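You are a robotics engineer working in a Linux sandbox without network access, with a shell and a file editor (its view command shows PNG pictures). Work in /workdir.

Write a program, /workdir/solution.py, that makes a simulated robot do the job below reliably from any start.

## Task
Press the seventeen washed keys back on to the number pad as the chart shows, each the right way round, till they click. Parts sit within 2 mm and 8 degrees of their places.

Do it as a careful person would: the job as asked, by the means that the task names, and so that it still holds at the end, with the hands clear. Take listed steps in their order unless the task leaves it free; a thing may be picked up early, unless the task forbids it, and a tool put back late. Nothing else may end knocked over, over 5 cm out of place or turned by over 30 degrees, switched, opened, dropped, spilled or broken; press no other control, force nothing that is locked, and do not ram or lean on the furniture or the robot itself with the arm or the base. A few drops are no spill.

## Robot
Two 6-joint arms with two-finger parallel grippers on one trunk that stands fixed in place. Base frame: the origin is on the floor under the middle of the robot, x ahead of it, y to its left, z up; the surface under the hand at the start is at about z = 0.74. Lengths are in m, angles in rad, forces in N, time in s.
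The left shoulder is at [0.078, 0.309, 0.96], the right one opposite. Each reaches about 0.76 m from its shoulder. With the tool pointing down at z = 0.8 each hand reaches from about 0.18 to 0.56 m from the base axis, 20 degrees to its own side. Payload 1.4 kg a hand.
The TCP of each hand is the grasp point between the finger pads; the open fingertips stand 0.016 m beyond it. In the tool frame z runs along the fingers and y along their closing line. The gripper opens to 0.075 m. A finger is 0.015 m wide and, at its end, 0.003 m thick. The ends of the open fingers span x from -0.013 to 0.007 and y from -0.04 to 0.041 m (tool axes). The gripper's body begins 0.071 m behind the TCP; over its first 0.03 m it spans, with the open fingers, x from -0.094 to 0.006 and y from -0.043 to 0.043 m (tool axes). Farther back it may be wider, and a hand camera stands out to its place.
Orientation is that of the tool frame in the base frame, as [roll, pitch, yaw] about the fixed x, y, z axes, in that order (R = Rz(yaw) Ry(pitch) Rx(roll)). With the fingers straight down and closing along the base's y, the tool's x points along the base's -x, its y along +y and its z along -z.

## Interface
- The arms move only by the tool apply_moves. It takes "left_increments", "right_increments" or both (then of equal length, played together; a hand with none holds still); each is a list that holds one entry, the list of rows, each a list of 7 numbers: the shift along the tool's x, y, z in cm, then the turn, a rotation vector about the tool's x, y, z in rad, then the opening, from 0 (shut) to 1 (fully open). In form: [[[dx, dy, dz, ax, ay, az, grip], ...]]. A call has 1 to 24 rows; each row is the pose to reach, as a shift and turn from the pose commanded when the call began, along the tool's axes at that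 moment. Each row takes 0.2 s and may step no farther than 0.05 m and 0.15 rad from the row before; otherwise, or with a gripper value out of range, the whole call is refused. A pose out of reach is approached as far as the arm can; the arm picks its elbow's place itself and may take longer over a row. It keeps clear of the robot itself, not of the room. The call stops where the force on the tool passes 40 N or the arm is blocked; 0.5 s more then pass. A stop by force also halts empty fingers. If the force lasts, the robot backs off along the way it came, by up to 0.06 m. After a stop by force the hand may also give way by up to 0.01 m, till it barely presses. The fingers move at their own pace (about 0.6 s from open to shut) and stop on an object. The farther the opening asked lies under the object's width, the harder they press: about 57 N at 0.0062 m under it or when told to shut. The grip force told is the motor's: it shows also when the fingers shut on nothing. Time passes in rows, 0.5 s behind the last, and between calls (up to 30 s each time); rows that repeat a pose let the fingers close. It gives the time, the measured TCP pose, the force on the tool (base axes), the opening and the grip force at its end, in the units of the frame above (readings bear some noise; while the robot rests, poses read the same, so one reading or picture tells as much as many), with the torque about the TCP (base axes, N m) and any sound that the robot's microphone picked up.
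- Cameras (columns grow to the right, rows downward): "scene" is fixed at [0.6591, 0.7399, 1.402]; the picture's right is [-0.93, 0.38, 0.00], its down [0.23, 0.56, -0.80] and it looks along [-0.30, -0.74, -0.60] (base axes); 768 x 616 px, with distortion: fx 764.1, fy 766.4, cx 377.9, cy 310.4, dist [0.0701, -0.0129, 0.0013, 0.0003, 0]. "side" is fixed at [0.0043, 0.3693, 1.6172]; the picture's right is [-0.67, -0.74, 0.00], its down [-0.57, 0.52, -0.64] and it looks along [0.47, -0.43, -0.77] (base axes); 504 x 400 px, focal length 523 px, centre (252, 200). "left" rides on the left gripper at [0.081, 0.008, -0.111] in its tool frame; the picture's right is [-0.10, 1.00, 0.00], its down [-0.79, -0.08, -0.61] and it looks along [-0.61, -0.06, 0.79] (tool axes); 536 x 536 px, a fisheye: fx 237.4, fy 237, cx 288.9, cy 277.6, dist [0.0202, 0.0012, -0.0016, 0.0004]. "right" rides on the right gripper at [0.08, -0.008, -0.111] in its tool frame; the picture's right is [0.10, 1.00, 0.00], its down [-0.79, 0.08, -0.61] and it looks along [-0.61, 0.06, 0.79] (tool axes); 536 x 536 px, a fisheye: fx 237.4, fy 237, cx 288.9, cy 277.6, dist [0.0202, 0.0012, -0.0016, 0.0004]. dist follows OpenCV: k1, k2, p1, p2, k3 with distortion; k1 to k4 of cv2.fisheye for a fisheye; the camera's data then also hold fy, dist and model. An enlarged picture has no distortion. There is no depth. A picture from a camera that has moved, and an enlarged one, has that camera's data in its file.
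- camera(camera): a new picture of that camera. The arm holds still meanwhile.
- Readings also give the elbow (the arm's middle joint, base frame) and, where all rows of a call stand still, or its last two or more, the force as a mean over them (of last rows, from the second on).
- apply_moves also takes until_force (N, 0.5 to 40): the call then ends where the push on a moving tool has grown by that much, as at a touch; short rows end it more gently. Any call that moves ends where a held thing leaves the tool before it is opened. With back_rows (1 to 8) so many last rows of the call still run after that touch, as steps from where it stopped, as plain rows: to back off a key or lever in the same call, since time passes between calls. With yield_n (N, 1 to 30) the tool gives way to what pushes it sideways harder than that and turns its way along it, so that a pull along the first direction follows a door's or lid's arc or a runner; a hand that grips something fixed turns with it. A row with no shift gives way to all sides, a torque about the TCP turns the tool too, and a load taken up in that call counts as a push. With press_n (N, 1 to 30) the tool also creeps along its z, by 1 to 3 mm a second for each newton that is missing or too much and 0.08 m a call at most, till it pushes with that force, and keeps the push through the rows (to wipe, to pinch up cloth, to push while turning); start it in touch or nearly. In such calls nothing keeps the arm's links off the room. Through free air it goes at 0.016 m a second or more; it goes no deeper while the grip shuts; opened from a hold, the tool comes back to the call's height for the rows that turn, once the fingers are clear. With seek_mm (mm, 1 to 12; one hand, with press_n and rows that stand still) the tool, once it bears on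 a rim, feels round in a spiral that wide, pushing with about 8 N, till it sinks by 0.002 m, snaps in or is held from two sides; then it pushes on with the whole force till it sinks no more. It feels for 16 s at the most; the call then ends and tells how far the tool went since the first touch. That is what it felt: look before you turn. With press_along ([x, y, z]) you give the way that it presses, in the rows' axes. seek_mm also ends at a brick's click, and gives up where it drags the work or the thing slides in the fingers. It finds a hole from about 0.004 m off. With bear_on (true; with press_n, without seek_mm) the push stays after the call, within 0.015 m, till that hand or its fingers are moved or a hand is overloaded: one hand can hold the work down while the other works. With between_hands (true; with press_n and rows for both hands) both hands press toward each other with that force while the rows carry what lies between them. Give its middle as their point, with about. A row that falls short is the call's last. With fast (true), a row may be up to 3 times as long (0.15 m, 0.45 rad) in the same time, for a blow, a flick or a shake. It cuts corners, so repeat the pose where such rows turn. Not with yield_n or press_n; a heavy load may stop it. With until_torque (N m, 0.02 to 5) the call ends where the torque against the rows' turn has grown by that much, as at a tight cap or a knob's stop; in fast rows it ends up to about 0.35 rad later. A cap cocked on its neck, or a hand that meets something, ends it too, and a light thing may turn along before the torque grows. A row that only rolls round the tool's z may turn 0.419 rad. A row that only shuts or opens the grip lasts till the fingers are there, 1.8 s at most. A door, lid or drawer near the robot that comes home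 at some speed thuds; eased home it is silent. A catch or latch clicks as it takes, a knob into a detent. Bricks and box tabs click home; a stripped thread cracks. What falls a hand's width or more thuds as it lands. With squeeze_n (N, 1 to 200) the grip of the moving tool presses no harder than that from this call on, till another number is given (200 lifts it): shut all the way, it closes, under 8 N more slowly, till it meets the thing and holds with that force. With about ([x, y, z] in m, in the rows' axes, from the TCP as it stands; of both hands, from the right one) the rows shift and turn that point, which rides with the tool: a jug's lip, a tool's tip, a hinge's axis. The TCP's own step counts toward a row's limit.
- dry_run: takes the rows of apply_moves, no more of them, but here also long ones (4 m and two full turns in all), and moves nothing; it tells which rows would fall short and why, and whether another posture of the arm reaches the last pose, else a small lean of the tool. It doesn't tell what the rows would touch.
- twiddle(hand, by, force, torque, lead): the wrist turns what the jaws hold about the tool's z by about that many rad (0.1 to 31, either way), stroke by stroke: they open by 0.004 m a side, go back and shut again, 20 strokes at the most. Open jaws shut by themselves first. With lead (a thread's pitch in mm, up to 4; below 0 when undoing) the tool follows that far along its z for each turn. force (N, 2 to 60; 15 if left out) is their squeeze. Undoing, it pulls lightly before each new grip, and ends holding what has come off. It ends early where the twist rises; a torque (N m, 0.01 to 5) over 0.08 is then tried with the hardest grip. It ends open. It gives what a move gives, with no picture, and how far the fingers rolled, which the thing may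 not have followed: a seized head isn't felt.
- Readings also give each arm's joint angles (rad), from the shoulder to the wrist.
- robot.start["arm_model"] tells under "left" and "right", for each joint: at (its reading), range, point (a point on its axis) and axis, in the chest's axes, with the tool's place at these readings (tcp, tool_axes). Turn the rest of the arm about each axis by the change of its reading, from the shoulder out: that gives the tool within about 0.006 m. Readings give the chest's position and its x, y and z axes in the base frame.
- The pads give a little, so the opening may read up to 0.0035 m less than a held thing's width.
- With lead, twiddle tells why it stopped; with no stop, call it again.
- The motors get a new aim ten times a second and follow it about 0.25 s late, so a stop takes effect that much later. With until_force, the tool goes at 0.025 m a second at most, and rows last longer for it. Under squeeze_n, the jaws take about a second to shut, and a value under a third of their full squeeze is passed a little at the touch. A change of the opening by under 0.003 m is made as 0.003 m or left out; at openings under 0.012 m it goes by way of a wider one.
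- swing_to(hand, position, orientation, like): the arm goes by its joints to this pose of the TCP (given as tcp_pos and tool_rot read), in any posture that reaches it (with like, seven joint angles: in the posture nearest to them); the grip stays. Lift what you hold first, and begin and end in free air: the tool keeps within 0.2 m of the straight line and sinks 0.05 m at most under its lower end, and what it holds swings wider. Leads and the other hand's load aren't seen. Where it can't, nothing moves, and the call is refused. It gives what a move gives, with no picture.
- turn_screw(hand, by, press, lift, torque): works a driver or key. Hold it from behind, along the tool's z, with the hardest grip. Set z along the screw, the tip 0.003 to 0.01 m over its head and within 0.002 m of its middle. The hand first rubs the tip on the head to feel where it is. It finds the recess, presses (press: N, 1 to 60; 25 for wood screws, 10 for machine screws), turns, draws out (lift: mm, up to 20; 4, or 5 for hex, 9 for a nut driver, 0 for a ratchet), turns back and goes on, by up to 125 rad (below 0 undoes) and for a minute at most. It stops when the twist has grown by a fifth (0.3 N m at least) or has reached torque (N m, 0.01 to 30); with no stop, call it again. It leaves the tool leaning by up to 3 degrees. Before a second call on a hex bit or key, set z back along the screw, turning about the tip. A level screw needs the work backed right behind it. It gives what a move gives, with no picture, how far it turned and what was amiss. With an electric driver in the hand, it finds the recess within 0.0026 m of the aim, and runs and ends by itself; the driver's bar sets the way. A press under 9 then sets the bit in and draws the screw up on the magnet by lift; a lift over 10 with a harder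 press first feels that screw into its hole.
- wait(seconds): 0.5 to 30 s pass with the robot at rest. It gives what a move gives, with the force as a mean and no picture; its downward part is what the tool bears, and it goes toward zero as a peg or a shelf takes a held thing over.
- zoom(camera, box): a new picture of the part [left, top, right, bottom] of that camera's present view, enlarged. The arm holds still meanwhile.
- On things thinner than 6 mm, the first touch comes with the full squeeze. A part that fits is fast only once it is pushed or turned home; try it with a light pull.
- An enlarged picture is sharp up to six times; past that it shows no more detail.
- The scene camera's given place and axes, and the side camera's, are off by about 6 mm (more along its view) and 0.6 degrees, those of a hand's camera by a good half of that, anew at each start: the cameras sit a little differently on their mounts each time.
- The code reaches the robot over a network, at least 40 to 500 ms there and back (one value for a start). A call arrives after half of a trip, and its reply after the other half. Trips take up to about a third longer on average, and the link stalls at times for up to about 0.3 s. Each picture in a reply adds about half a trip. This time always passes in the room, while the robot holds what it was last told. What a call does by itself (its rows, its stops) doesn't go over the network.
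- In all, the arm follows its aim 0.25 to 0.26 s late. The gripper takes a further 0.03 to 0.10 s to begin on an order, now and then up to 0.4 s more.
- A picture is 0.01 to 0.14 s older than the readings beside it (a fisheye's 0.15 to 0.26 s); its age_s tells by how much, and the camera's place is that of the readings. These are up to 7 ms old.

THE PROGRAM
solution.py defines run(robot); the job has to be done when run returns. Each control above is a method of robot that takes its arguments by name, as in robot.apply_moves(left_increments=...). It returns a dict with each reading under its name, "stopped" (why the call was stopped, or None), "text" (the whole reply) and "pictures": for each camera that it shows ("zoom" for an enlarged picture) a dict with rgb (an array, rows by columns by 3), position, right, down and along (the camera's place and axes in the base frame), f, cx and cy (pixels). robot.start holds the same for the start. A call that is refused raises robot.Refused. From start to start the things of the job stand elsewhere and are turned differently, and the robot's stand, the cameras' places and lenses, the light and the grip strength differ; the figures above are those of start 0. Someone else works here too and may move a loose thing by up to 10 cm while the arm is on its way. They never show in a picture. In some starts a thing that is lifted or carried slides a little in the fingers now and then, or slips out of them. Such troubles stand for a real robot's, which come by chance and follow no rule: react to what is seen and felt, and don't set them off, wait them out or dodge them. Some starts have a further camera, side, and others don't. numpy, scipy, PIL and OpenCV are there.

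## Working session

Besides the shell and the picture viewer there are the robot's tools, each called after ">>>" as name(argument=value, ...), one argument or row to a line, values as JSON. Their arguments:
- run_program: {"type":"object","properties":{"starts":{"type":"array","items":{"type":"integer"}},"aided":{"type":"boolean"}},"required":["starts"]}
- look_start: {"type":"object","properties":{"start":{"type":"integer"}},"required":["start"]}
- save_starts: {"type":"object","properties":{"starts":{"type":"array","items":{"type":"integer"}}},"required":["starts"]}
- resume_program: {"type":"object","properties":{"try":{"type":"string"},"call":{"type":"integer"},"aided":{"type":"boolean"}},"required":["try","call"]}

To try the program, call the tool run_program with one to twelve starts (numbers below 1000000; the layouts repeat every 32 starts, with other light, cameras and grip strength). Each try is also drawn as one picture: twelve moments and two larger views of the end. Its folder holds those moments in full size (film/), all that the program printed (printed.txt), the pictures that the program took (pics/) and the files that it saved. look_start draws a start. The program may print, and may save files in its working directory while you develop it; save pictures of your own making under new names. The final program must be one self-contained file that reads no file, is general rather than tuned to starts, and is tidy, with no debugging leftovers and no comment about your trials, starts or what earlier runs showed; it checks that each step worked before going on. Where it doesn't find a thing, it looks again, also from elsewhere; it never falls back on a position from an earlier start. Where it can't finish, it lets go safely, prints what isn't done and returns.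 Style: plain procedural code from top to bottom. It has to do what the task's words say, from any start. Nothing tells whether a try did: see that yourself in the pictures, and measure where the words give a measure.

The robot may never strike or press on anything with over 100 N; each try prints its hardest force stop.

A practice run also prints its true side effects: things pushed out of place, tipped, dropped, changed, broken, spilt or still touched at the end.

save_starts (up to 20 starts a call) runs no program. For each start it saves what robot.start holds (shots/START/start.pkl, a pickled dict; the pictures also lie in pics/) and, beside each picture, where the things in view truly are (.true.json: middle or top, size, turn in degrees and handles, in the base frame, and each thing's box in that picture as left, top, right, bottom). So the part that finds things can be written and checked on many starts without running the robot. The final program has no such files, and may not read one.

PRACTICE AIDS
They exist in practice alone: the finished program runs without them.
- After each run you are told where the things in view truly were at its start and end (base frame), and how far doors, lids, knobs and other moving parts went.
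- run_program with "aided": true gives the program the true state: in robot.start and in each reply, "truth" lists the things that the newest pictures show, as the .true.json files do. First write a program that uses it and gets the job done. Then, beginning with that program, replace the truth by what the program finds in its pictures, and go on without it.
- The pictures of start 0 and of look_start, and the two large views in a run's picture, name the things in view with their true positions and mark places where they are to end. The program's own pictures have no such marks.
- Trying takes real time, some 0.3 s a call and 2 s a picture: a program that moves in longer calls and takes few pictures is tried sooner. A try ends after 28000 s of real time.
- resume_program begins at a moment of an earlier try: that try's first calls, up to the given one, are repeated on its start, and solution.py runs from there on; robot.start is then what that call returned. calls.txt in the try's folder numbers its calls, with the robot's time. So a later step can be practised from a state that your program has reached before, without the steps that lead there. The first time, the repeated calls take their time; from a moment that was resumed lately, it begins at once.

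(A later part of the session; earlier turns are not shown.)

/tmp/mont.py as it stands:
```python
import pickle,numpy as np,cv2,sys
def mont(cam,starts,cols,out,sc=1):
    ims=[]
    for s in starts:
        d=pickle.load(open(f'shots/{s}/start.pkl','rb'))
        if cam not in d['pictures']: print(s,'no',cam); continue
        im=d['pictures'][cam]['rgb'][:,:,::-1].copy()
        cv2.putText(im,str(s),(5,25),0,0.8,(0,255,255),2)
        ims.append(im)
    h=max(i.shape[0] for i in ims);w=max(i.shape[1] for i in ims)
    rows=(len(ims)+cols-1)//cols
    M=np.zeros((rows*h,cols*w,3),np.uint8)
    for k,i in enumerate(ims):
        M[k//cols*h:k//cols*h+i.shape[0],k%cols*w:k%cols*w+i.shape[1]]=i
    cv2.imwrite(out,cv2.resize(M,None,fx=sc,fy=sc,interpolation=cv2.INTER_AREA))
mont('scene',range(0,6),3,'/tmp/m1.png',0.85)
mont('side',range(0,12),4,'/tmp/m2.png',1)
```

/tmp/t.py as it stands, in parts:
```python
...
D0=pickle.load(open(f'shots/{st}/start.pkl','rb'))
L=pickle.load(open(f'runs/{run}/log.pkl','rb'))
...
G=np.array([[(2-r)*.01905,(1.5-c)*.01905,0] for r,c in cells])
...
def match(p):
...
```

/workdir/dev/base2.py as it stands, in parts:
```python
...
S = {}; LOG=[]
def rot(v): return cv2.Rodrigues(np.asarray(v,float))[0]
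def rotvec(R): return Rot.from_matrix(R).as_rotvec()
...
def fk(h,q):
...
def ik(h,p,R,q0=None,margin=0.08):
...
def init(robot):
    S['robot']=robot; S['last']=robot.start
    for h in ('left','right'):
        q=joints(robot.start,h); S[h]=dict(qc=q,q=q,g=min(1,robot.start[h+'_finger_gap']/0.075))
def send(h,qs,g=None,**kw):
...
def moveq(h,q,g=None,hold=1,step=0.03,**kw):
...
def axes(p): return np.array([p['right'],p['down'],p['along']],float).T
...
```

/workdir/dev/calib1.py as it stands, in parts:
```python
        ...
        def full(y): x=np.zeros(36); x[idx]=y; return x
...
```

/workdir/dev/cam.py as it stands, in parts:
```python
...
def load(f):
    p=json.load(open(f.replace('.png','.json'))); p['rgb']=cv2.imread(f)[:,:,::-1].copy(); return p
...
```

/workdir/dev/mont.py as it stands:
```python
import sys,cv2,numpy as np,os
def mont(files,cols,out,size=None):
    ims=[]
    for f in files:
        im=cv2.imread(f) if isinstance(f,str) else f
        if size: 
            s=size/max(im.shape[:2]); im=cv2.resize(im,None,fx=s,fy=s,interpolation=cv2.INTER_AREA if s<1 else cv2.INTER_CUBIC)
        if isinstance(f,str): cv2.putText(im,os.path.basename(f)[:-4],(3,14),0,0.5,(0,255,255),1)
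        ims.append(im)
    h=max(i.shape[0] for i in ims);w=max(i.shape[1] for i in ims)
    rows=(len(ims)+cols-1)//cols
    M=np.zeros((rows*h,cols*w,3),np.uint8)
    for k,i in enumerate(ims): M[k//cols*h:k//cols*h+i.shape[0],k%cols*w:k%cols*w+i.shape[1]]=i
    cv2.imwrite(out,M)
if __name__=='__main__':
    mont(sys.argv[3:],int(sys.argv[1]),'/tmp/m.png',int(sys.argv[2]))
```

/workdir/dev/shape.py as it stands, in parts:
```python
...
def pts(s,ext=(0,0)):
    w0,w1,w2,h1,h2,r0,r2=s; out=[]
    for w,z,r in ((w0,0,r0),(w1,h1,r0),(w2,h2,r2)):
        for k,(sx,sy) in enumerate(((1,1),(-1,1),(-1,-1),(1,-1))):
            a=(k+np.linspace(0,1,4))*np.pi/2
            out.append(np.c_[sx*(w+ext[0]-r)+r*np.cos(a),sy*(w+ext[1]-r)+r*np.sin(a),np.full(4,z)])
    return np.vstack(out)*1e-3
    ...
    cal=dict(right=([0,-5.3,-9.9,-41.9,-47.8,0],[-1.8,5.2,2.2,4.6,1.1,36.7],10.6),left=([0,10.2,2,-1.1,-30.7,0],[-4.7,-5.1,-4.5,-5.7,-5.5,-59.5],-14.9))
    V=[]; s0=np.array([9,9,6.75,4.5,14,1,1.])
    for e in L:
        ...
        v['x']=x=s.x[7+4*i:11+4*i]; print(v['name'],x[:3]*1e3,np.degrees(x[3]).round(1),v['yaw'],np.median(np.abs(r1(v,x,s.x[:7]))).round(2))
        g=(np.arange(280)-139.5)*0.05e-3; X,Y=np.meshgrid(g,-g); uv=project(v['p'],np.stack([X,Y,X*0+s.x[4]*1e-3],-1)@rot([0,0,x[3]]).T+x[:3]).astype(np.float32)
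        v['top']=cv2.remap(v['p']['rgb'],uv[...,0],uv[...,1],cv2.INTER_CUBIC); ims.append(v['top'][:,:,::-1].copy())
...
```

```bash
cd /workdir; cat runs/008_start0/printed.txt; sed -n '1,/^for h in/p' dev/calib1.py | head -n -1 > /tmp/t.py; cat >> /tmp/t.py <<'E'
from mont import mont
M=D0['arm_model']['right']; E=[e for e in L if 'step' in e]; prev=None
for e in E:
    p=e['pics'][0]; m,pts=match(p); W=G@rot([0,0,.0106]).T+[0.5045,-0.0187,0.771]; K=np.array([[p['f'],0,p['cx']],[0,p['f'],p['cy']],[0,0,1]]); R=axes(p)
    ok,rv,tv=cv2.solvePnP(W[m],pts,K,None,rotvec(R.T),-R.T@p['position'],True); Rw=rot(rv.ravel()).T; pw=-Rw@tv.ravel()
    t,R,_,_=fk(M,e['q']); cp=R.T@(p['position']-t)+[-.0018,.0052,.0022]; cR=rot([.0046,.0011,.0367])@R.T@axes(p)
    if prev is None: C=cp,cR
    Rt=Rw@C[1].T; pt=pw-Rt@C[0]; q=e['q'].copy()
    for i in range(9): t,R,J,_=fk(M,q); q+=np.linalg.solve(J,np.r_[pt-t,rotvec(Rt@R.T)])
    if prev is not None: print('%2d'%e['step'],'lag',(e['qc']-e['q'])*1e3,'dq',(e['q']-prev[0])*1e3,'true',(q-prev[1])*1e3)
    prev=e['q'],q
mont([p['rgb'][:,:,::-1].copy() for e in L[-5:] for p in e['pics']],3,'/tmp/m.png',500)
E
python3 /tmp/t.py 008_start0 0
```

```text
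 5 lag [  7.0  27.7 -21.0 -24.9  22.9  14.8] dq [ 11.2   8.2  -6.6 -18.4  11.8   6.7] true [ 10.5  10.9  -7.9 -17.1   9.6   8.6]
 5 lag [  7.5  30.0 -24.1 -18.9  21.4  13.1] dq [  9.4   7.6  -6.9 -16.0  11.5  11.7] true [ 11.3   9.1  -9.2 -14.6  11.4  11.2]
 1 lag [  8.9  30.9 -24.1 -20.0  21.7  11.8] dq [ 0.7  1.1 -1.9 -0.9  1.7  3.4] true [ 2.7 -0.6  1.4 -7.0  4.1  4.1]
 1 lag [  9.5  28.3 -24.4 -21.3  23.0  12.9] dq [ 1.3  4.6 -1.8 -0.7  0.8  0.9] true [ 0.9  4.8 -2.3  0.4 -0.5  1.3]
 1 lag [ 10.0  22.7 -13.9 -24.8  23.3  12.7] dq [  1.6   7.6 -12.5   1.4   1.7   2.2] true [  0.8   8.1 -13.2   1.5   0.6   0.7]
 1 lag [  8.1  24.9 -15.9 -22.0  24.0  14.9] dq [ 3.8 -0.1  0.0 -4.8  1.4 -0.2] true [ 4.5 -0.1  0.3 -4.7  3.5  1.3]
 1 lag [  9.4  26.5 -17.1 -23.6  23.9  15.8] dq [ 0.8  0.4 -0.9 -0.3  2.1  1.1] true [ 0.8  1.1 -2.4  1.4  1.0  1.2]
 1 lag [  8.2  27.0 -16.9 -26.0  22.1  10.6] dq [ 3.2  1.5 -2.2  0.4  3.8  7.2] true [ 3.1  1.4 -1.5 -0.8  5.3  6.6]
 1 lag [  8.3  26.9 -16.9 -27.8  21.6   9.0] dq [ 1.9  2.0 -2.0 -0.3  2.5  3.6] true [ 1.9  0.9  1.0 -2.0  0.8  4.1]
 1 lag [  9.5  28.0 -18.8 -27.8  21.6  10.8] dq [ 0.8  1.0 -0.1 -2.0  1.9  0.2] true [ 0.4  1.7 -2.9  1.6  1.2  0.4]
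 1 lag [  7.9  25.5 -16.2 -30.0  23.2  11.1] dq [ 3.6  4.5 -4.6  0.3  0.4  1.7] true [ 1.9  2.8 -2.6 -1.8  1.9  0.5]
 1 lag [  9.3  25.8 -12.5 -31.1  23.1  12.0] dq [ 0.7  1.7 -5.7 -0.9  2.2  1.1] true [ 2.3  4.6 -9.4  0.9  0.4  1.4]
-6 lag [ -0.8  14.5  -2.7 -12.9  11.5   1.1] dq [-2.0 -0.8  2.1 -6.2 -0.4 -1.1] true [ 0.2 -0.5  1.0 -6.1  0.9 -0.1]
-6 lag [-8.6  4.4  4.9 -0.2  1.1 -9.2] dq [-4.2 -1.8  4.4 -0.7 -1.6 -1.7] true [-0.1  0.9 -1.6  1.3 -0.3 -0.4]
-6 lag [ -9.4  -8.4  14.9  11.0 -10.9 -18.8] dq [-11.2   0.8   2.1   0.8  -0.0  -2.4] true [-7.9 -0.9  6.1 -1.1  0.3 -1.7]
-1 lag [ -9.7  -9.6  15.5  13.0 -11.2 -18.6] dq [-1.7 -0.8  1.4  0.0 -1.7 -2.2] true [-4.5  0.9 -1.1  1.8  0.9 -2.4]
-1 lag [-11.1 -10.5  14.6  15.0 -13.4 -17.8] dq [-0.6 -1.1  2.9 -0.0  0.3 -2.9] true [-0.4 -1.2  3.5 -1.6 -0.6 -2.7]
-1 lag [-12.9 -12.7  11.5  16.9 -15.2 -18.1] dq [-0.2  0.2  5.1  0.1 -0.2 -1.7] true [-0.6 -0.8  7.6 -0.9 -0.6 -1.3]
-1 lag [-12.3 -14.5  11.8  19.1 -16.6 -16.6] dq [-2.6 -0.2  1.7 -0.2 -0.6 -3.5] true [-2.7 -0.4  1.9  0.2  0.7 -4.0]
-1 lag [-11.5 -16.3   9.1  21.5 -18.6 -15.9] dq [-2.8 -0.2  4.7 -0.4 -0.0 -2.6] true [-2.3  0.8 -0.8  1.8  0.6 -2.2]
-1 lag [-13.4 -17.6   7.3  23.5 -20.9 -16.4] dq [-0.1 -0.7  3.8 -0.0  0.3 -1.5] true [-0.6 -0.2  5.7  0.5 -0.2 -1.5]
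-1 lag [ -9.1 -20.1  11.2  16.1 -19.8 -16.0] dq [-6.4  0.4 -1.9  9.4 -3.1 -2.4] true [-4.5 -0.2  0.5  4.7 -2.6 -2.5]
-1 lag [-10.9 -21.3  11.9  16.7 -20.9 -16.3] dq [-0.2 -0.7  1.3  1.3 -0.8 -1.8] true [-1.9 -0.3  0.3  4.2 -1.3 -1.5]
-1 lag [-12.5 -23.3  13.9  18.6 -22.3 -18.1] dq [-0.4 -0.0  0.1  0.2 -0.6 -0.1] true [-0.4  0.2 -0.6  1.2 -0.4 -0.6]
-1 lag [-11.7 -24.2   7.9  22.0 -23.9 -17.5] dq [-2.9 -1.1  8.0 -1.4 -0.4 -2.6] true [-1.7 -1.0  6.6 -1.0 -0.3 -1.5]
-1 lag [-13.3 -26.1  10.4  22.6 -22.5 -10.8] dq [-0.4 -0.0 -0.6  1.4 -3.4 -8.7] true [-1.1 -1.3  4.2 -2.8 -2.6 -8.1]
-1 lag [-12.0 -28.1  12.0  24.7 -23.5 -10.9] dq [-3.3 -0.0  0.5 -0.1 -1.0 -1.9] true [-2.4  0.0 -0.7  1.4 -1.0 -3.1]
-1 lag [-11.2 -30.3  14.4  17.5 -19.1 -12.1] dq [-2.8  0.2 -0.4  9.2 -6.4 -0.8] true [-3.7  0.1 -0.6  8.9 -6.5 -1.3]
-1 lag [-12.7 -31.4  15.3  19.6 -21.0 -13.9] dq [-0.5 -0.9  1.1 -0.0 -0.1 -0.2] true [-0.4 -0.5  1.1 -0.5 -0.0  0.1]
```

View /tmp/m.png

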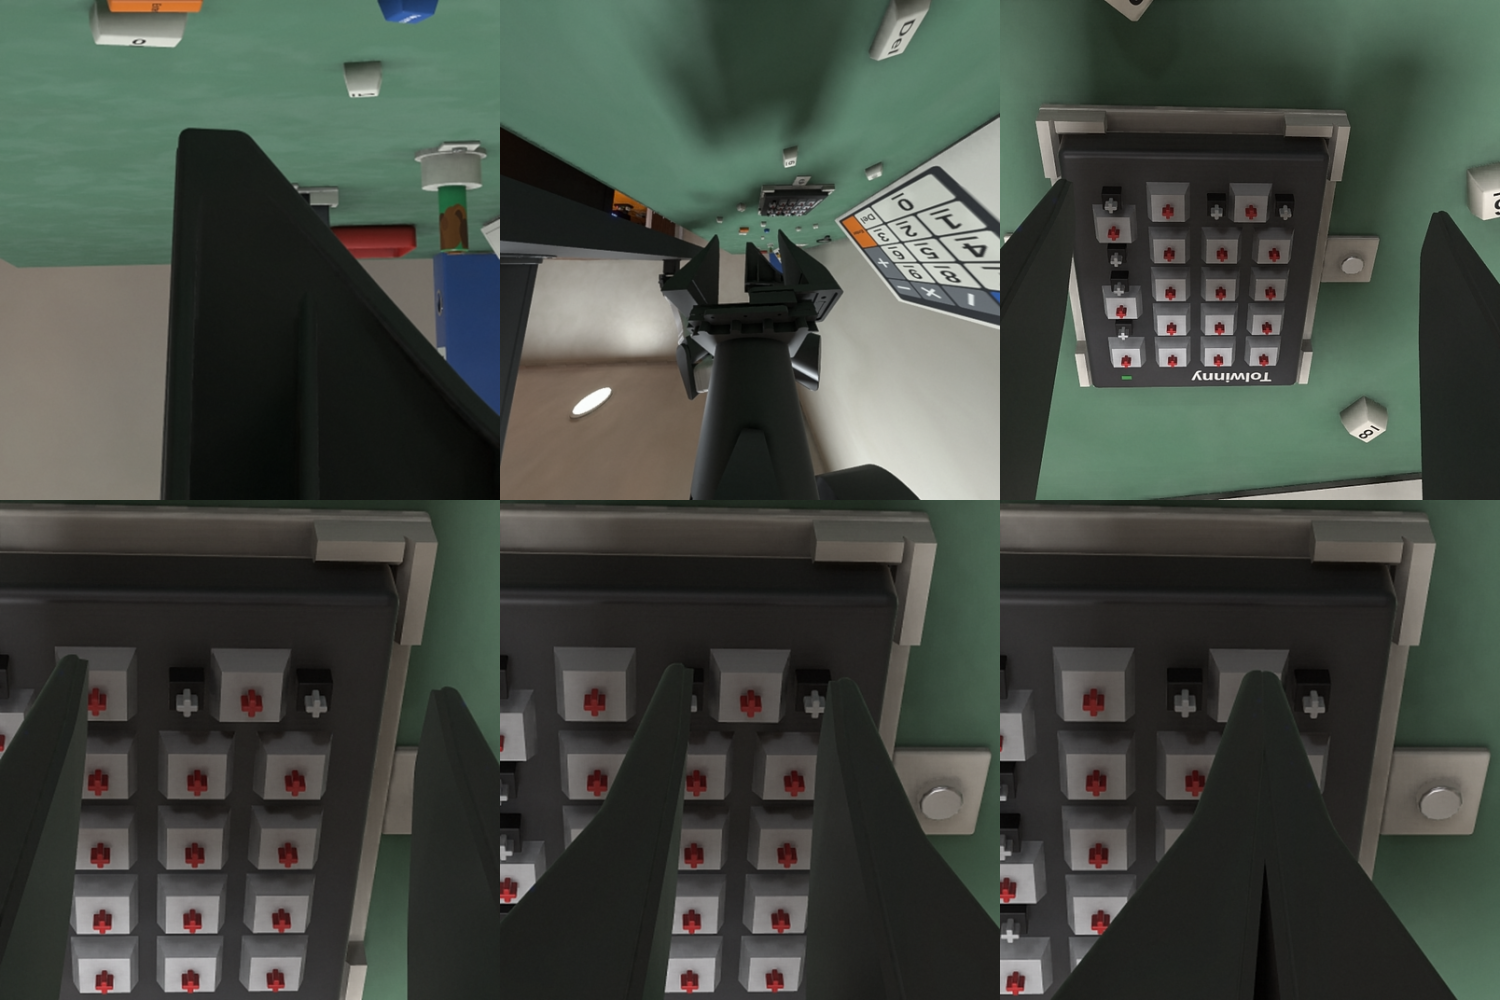

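```bash
cd /workdir; cat > dev/e5.py <<'E'
def run(robot):
    init(robot); rng=np.random.default_rng(0); h='right'
    q0=ik(h,np.array([0.50,-0.04,0.835]),Rt(0,25)); moveq(h,q0,hold=3)
    mid=np.array([-1,-2,-4,-2,0,0])*1e-3; half=np.array([10,29,17,24,22,14])*1e-3
    for mode in (1,2):
        for k in range(70):
            q=S[h]['q']; s=np.where(rng.random(6)<0.5+(q0-q)/0.06,1,-1); a=s*(half+rng.uniform(-.004,.020 if mode==1 else .012,6))
            if k%2: a*=np.arange(6)==rng.integers(5)
            send(h,[q+mid+a]*mode+[q+mid]); LOG[-1].update(mode=mode,a=a,dq=S[h]['q']-q,single=k%2)
    for k in range(40):
        q=q0+rng.normal(size=6)*0.004; n=20; s=np.array([1,1,-1,1,-1,1]) if k%2 else np.array([1,1,1,-1,1,1])
        rows=[q+mid+s*(-1)**i*half*f for i,f in enumerate(np.linspace(2.6,1.0,n))]
        send(h,rows+[q+mid],fast=True); LOG[-1].update(mode=3+k%2,dq=S[h]['q']-q)
    for k in range(24):
        p=np.array([0.50,-0.04,0.835])+rng.normal(size=3)*0.001; R=Rt(0,25)
        n=(4,10)[k%2]; qs=[ik(h,p+[0,0,z],R,q0) for z in np.linspace(0.012,0,n)]; s=np.array([1,1,1,-1,1,1])
        qs=[q-s*np.array([1,0,0,0,1,1])*z for q,z in zip(qs,np.linspace(0.01,0,n))]
        send(h,[qs[0]+mid-s*half]*3+[q+mid+s*half for q in qs]); LOG[-1].update(mode=5+k%2,dq=S[h]['q']-qs[-1])
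    pickle.dump(LOG,open('log.pkl','wb'))
E
cat dev/base2.py dev/e5.py > solution.py
cat > /tmp/t.py <<'E'
import sys; sys.path.insert(0,'dev')
import pickle,numpy as np,cv2; from mont import mont; from kin import *
np.set_printoptions(precision=2,suppress=True,linewidth=200)
L=pickle.load(open('runs/009_start0/log.pkl','rb')); ims=[]
M=pickle.load(open('shots/0/start.pkl','rb'))['arm_model']['right']
for mode in (1,2):
  for j in range(6):
    im=np.full((320,320,3),255,np.uint8)
    for v in range(-50,51,10): cv2.line(im,(160+v*3,0),(160+v*3,320),(220,)*3); cv2.line(im,(0,160+v*4),(320,160+v*4),(220,)*3)
    for e in L:
        if e.get('mode')==mode: cv2.circle(im,(int(160+e['a'][j]*3e3),int(160-e['dq'][j]*8e3)),2,(0,0,255) if e['single'] else (200,0,0),-1)
    ims.append(im)
mont(ims,6,'/tmp/m.png',260)
for mode in (3,4,5,6):
    E=[e for e in L if e.get('mode')==mode]; d=np.array([e['dq'] for e in E])*1e3; J=fk(M,E[0]['q'])[2]
    print(mode,d.mean(0),d.std(0),'xyz',(d@J[:3].T).std(0))
print(J[:3])
E
```

```text
(no output)
```

>>> run_program(
  starts=[0],
  aided=true,
)

```text
start 0: the program crashed; ended at 414 s after 202 calls; force stops 0; side effects: none; picture: runs/009_start0/film.png
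truly, at the start (base frame, m): blue key middle [0.481, -0.258, 0.747], turned -112.0 degrees; grey key middle [0.385, 0.198, 0.747], turned -81.0 degrees; grey key middle [0.489, 0.206, 0.747], turned -91.0 degrees; grey key middle [0.545, 0.21, 0.747], turned -62.0 degrees; white key middle [0.314, -0.128, 0.747], turned -107.0 degrees; white key middle [0.602, 0.057, 0.747], turned -128.0 degrees; white key middle [0.609, -0.242, 0.747], turned -104.0 degrees; grey key middle [0.382, 0.242, 0.747], turned -94.0 degrees; white key middle [0.662, -0.21, 0.747], turned -150.0 degrees; white key middle [0.549, 0.263, 0.747], turned -65.0 degrees; white key middle [0.46, 0.084, 0.747], turned -74.0 degrees; white key middle [0.479, -0.393, 0.747], turned -82.0 degrees; white key middle [0.456, -0.176, 0.747], turned -98.0 degrees; white key middle [0.386, -0.05, 0.747], turned -38.0 degrees; orange key middle [0.386, -0.236, 0.747], turned -95.0 degrees; white key middle [0.377, -0.285, 0.747], turned -14.0 degrees
truly, at the end (base frame, m): blue key middle [0.481, -0.258, 0.747], turned -112.0 degrees; grey key middle [0.385, 0.198, 0.747], turned -81.0 degrees; grey key middle [0.489, 0.206, 0.747], turned -91.0 degrees; grey key middle [0.545, 0.21, 0.747], turned -62.0 degrees; white key middle [0.314, -0.128, 0.747], turned -107.0 degrees; white key middle [0.602, 0.057, 0.747], turned -128.0 degrees; white key middle [0.609, -0.242, 0.747], turned -104.0 degrees; grey key middle [0.382, 0.242, 0.747], turned -94.0 degrees; white key middle [0.662, -0.21, 0.747], turned -150.0 degrees; white key middle [0.549, 0.263, 0.747], turned -65.0 degrees; white key middle [0.46, 0.084, 0.747], turned -74.0 degrees; white key middle [0.479, -0.393, 0.747], turned -82.0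 degrees; white key middle [0.456, -0.176, 0.747], turned -98.0 degrees; white key middle [0.386, -0.05, 0.747], turned -38.0 degrees; orange key middle [0.386, -0.236, 0.747], turned -95.0 degrees; white key middle [0.377, -0.285, 0.747], turned -14.0 degrees
Traceback (most recent call last):
  File "solution.py", line 87, in run
    send(h,[qs[0]+mid-s*half]*3+[q+mid+s*half for q in qs]); LOG[-1].update(mode=5+k%2,dq=S[h]['q']-qs[-1])
    ~~~~^^^^^^^^^^^^^^^^^^^^^^^^^^^^^^^^^^^^^^^^^^^^^^^^^^^
  File "solution.py", line 42, in send
    r=S['robot'].apply_moves(**{h+'_increments':[rows]},**kw); S['last']=r
Refused: row 1 steps farther than a row can; nothing moved
```

```bash
cd /workdir; head runs/009_start0/printed.txt; python3 /tmp/t.py
```

```text
Traceback (most recent call last):
  File "solution.py", line 87, in run
    send(h,[qs[0]+mid-s*half]*3+[q+mid+s*half for q in qs]); LOG[-1].update(mode=5+k%2,dq=S[h]['q']-qs[-1])
    ~~~~^^^^^^^^^^^^^^^^^^^^^^^^^^^^^^^^^^^^^^^^^^^^^^^^^^^
  File "solution.py", line 42, in send
    r=S['robot'].apply_moves(**{h+'_increments':[rows]},**kw); S['last']=rTraceback (most recent call last):
  File "/tmp/t.py", line 4, in <module>
    L=pickle.load(open('runs/009_start0/log.pkl','rb')); ims=[]
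                  ~~~~^^^^^^^^^^^^^^^^^^^^^^^^^^^^^^^^
FileNotFoundError: [Errno 2] No such file or directory: 'runs/009_start0/log.pkl'
```

```bash
cd /workdir; python3 - <<'E'
s=open('dev/e5.py').read()
s=s.replace("send(h,[qs[0]+mid-s*half]*3+","send(h,[qs[0]+mid]+[qs[0]+mid-s*half]*2+[qs[0]+mid]+").replace("def run(robot):","def main(robot):").replace("    pickle.dump(LOG,open('log.pkl','wb'))\n","")
s+="""
def run(robot):
    try: main(robot)
    finally: pickle.dump(LOG,open('log.pkl','wb'))
"""
open('dev/e5.py','w').write(s)
E
cat dev/base2.py dev/e5.py > solution.py; sed -i 's/009_/010_/' /tmp/t.py
```

```text
(no output)
```

>>> run_program(
  starts=[0],
  aided=true,
)

```text
start 0: the program ran to its end; ended at 431 s after 205 calls; force stops 0; side effects: none; picture: runs/010_start0/film.png
truly, at the start (base frame, m): blue key middle [0.481, -0.258, 0.747], turned -112.0 degrees; grey key middle [0.385, 0.198, 0.747], turned -81.0 degrees; grey key middle [0.489, 0.206, 0.747], turned -91.0 degrees; grey key middle [0.545, 0.21, 0.747], turned -62.0 degrees; white key middle [0.314, -0.128, 0.747], turned -107.0 degrees; white key middle [0.602, 0.057, 0.747], turned -128.0 degrees; white key middle [0.609, -0.242, 0.747], turned -104.0 degrees; grey key middle [0.382, 0.242, 0.747], turned -94.0 degrees; white key middle [0.662, -0.21, 0.747], turned -150.0 degrees; white key middle [0.549, 0.263, 0.747], turned -65.0 degrees; white key middle [0.46, 0.084, 0.747], turned -74.0 degrees; white key middle [0.479, -0.393, 0.747], turned -82.0 degrees; white key middle [0.456, -0.176, 0.747], turned -98.0 degrees; white key middle [0.386, -0.05, 0.747], turned -38.0 degrees; orange key middle [0.386, -0.236, 0.747], turned -95.0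 degrees; white key middle [0.377, -0.285, 0.747], turned -14.0 degrees
truly, at the end (base frame, m): blue key middle [0.481, -0.258, 0.747], turned -112.0 degrees; grey key middle [0.385, 0.198, 0.747], turned -81.0 degrees; grey key middle [0.489, 0.206, 0.747], turned -91.0 degrees; grey key middle [0.545, 0.21, 0.747], turned -62.0 degrees; white key middle [0.314, -0.128, 0.747], turned -107.0 degrees; white key middle [0.602, 0.057, 0.747], turned -128.0 degrees; white key middle [0.609, -0.242, 0.747], turned -104.0 degrees; grey key middle [0.382, 0.242, 0.747], turned -94.0 degrees; white key middle [0.662, -0.21, 0.747], turned -150.0 degrees; white key middle [0.549, 0.263, 0.747], turned -65.0 degrees; white key middle [0.46, 0.084, 0.747], turned -74.0 degrees; white key middle [0.479, -0.393, 0.747], turned -82.0 degrees; white key middle [0.456, -0.176, 0.747], turned -98.0 degrees; white key middle [0.386, -0.05, 0.747], turned -38.0 degrees; orange key middle [0.386, -0.236, 0.747], turned -95.0 degrees; white key middle [0.377, -0.285, 0.747], turned -14.0 degrees
```

```bash
cd /workdir; head runs/010_start0/printed.txt; python3 /tmp/t.py
```

```text
3 [-1.51  5.1   0.63 -0.94  0.65 -1.98] [1.84 4.03 7.06 4.02 1.49 2.28] xyz [1.28 1.13 2.2 ]
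4 [-0.61  6.64 -5.44  3.59 -0.69 -0.11] [1.55 3.28 4.79 2.32 1.62 2.36] xyz [1.17 0.74 1.51]
5 [-2.03  1.12 -8.52  2.83 -3.12 -3.22] [0.64 2.86 6.11 4.74 1.81 2.53] xyz [0.71 0.5  1.14]
6 [ -2.42   1.71 -11.1    4.36  -3.39  -3.98] [1.05 2.12 2.94 3.08 1.43 2.53] xyz [0.43 0.51 0.73]
[[-0.26 -0.1  -0.25 -0.2   0.08 -0.  ]
 [ 0.44 -0.06 -0.16 -0.13 -0.14  0.04]
 [ 0.   -0.49 -0.3  -0.05  0.01  0.  ]]
```

View /tmp/m.png

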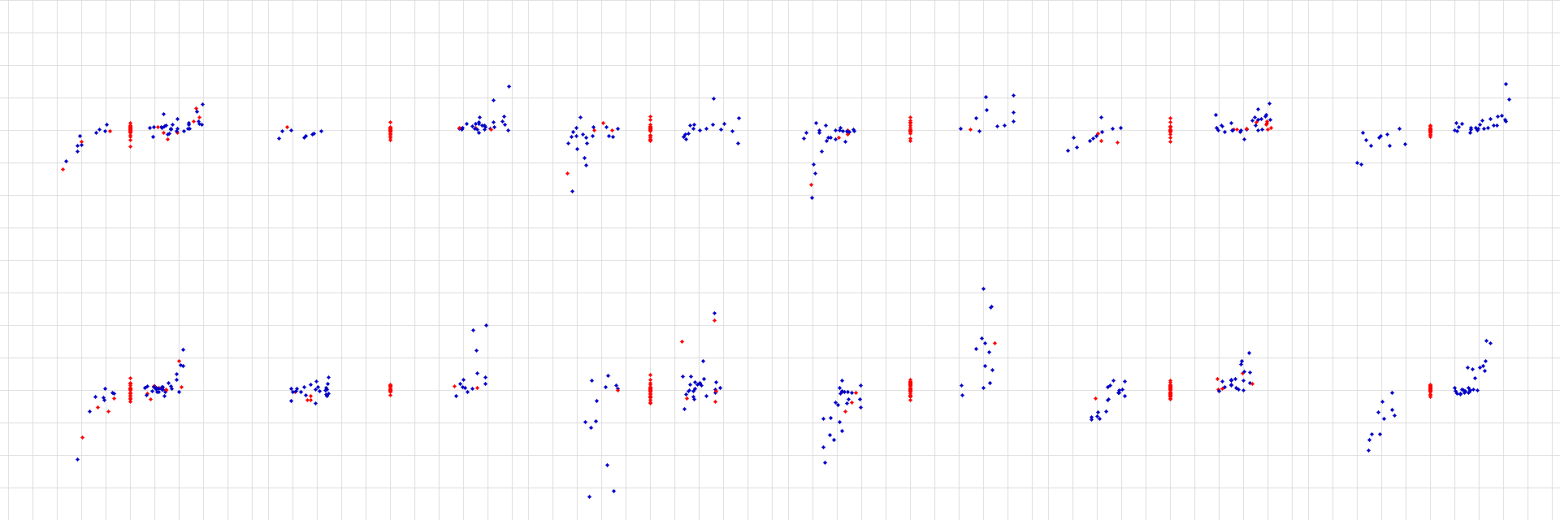

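```bash
cd /workdir
python3 - <<'E'
s=open('dev/shape.py').read()
s=s.replace("w0,w1,w2,h1,h2,r0,r2=s;","w3,w1,w2,h1,h2,r0,r2=s; w0=9.05;").replace("(w2,h2,r2)):","(w2,h2,r2),(w3,13.6,r2)):").replace("s0=np.array([9,9,6.75,4.5,14,1,1.])","s0=np.array([6.2,8.9,6.85,5.5,13,.85,.65])").replace("X*0+s.x[4]*1e-3","X*0+13.6e-3")
open('dev/shape.py','w').write(s)
E
python3 dev/shape.py | head -1
cat > dev/glyph.py <<'E'
import sys; sys.path.insert(0,'dev')
import pickle,numpy as np,cv2; from mont import mont
V=pickle.load(open('dev/V.pkl','rb')); out={}
for v in V[:17]:
    g=v['top'].astype(np.float32)[...,0]; n=v['name']
    if n not in('Num','/','x','-','+'): g=-g
    bg=np.median(g[30:250,30:250]); fg=np.percentile(g[30:250,30:250],98); g=(g-bg)/(fg-bg)
    g=cv2.resize(cv2.GaussianBlur(g,(0,0),1),None,fx=4,fy=4,interpolation=cv2.INTER_CUBIC); m=(g>0.5).astype(np.uint8); m[:70]=m[-70:]=0; m[:,:70]=m[:,-70:]=0
    cs=[c for c in cv2.findContours(m,cv2.RETR_LIST,1)[0] if cv2.contourArea(c)>1500 and c.min()>72 and c.max()<1047]
    P=[(c[:,0]-559.5)*0.0125*[1,-1] for c in cs]
    print(n,[np.r_[p.min(0),p.max(0)].round(2).tolist() for p in P if np.ptp(p,axis=0).max()>3.5 or n in ('Num','Enter','Del')])
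    out[n]=P
pickle.dump(out,open('dev/glyphs.pkl','wb'))
E
python3 dev/glyph.py
```

```text
[ 6.25  8.89  6.88  5.5  13.01  0.85  0.65]
Num [[-1.77, -1.62, 0.67, 1.11], [1.37, -1.57, 5.22, 1.14], [-5.42, -1.59, -2.42, 1.89]]
7 [[-3.03, -5.32, 3.03, -4.17], [-2.69, -2.33, 2.52, 5.36]]
9 [[-3.06, -5.32, 3.01, -4.17], [-2.68, -2.32, 2.56, 5.37]]
4 [[-3.27, -5.34, 2.77, -4.22], [-3.27, -2.38, 2.73, 5.34]]
1 [[-3.03, -5.32, 3.01, -4.19], [-2.48, -2.34, 2.71, 5.33]]
2 [[-3.02, -5.34, 3.03, -4.23], [-2.78, -2.37, 2.52, 5.31]]
3 [[-2.88, -5.41, 3.17, -4.29], [-2.66, -2.42, 2.69, 5.26]]
Enter [[2.24, 0.12, 3.11, 0.69], [-2.43, -1.31, -0.36, 1.06], [1.61, -1.36, 3.69, 1.07], [4.18, -1.32, 5.52, 1.08], [-0.02, -1.34, 1.28, 1.57], [-5.41, -1.32, -2.97, 1.72]]
0 [[-2.86, -5.39, 3.21, -4.26], [-1.03, -1.26, 1.26, 4.18], [-2.44, -2.41, 2.68, 5.27]]
/ [[-2.48, -4.16, 2.46, 4.31]]
x [[-3.58, -3.52, 3.56, 3.62]]
- [[-4.23, -0.73, 4.51, 0.82]]
8 [[-2.97, -5.26, 3.03, -4.18], [-2.66, -2.26, 2.63, 5.41]]
+ [[-4.38, -4.26, 4.37, 4.52]]
5 [[-2.96, -5.41, 3.07, -4.32], [-2.72, -2.42, 2.67, 5.24]]
6 [[-2.92, -5.41, 3.11, -4.31], [-2.56, -2.42, 2.64, 5.23]]
Del [[0.92, -0.26, 2.48, 0.79], [-0.04, -2.52, 3.36, 1.32], [-4.13, -1.76, -1.68, 1.71], [-5.09, -2.49, -0.73, 2.43], [4.19, -2.47, 5.12, 2.68]]
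```

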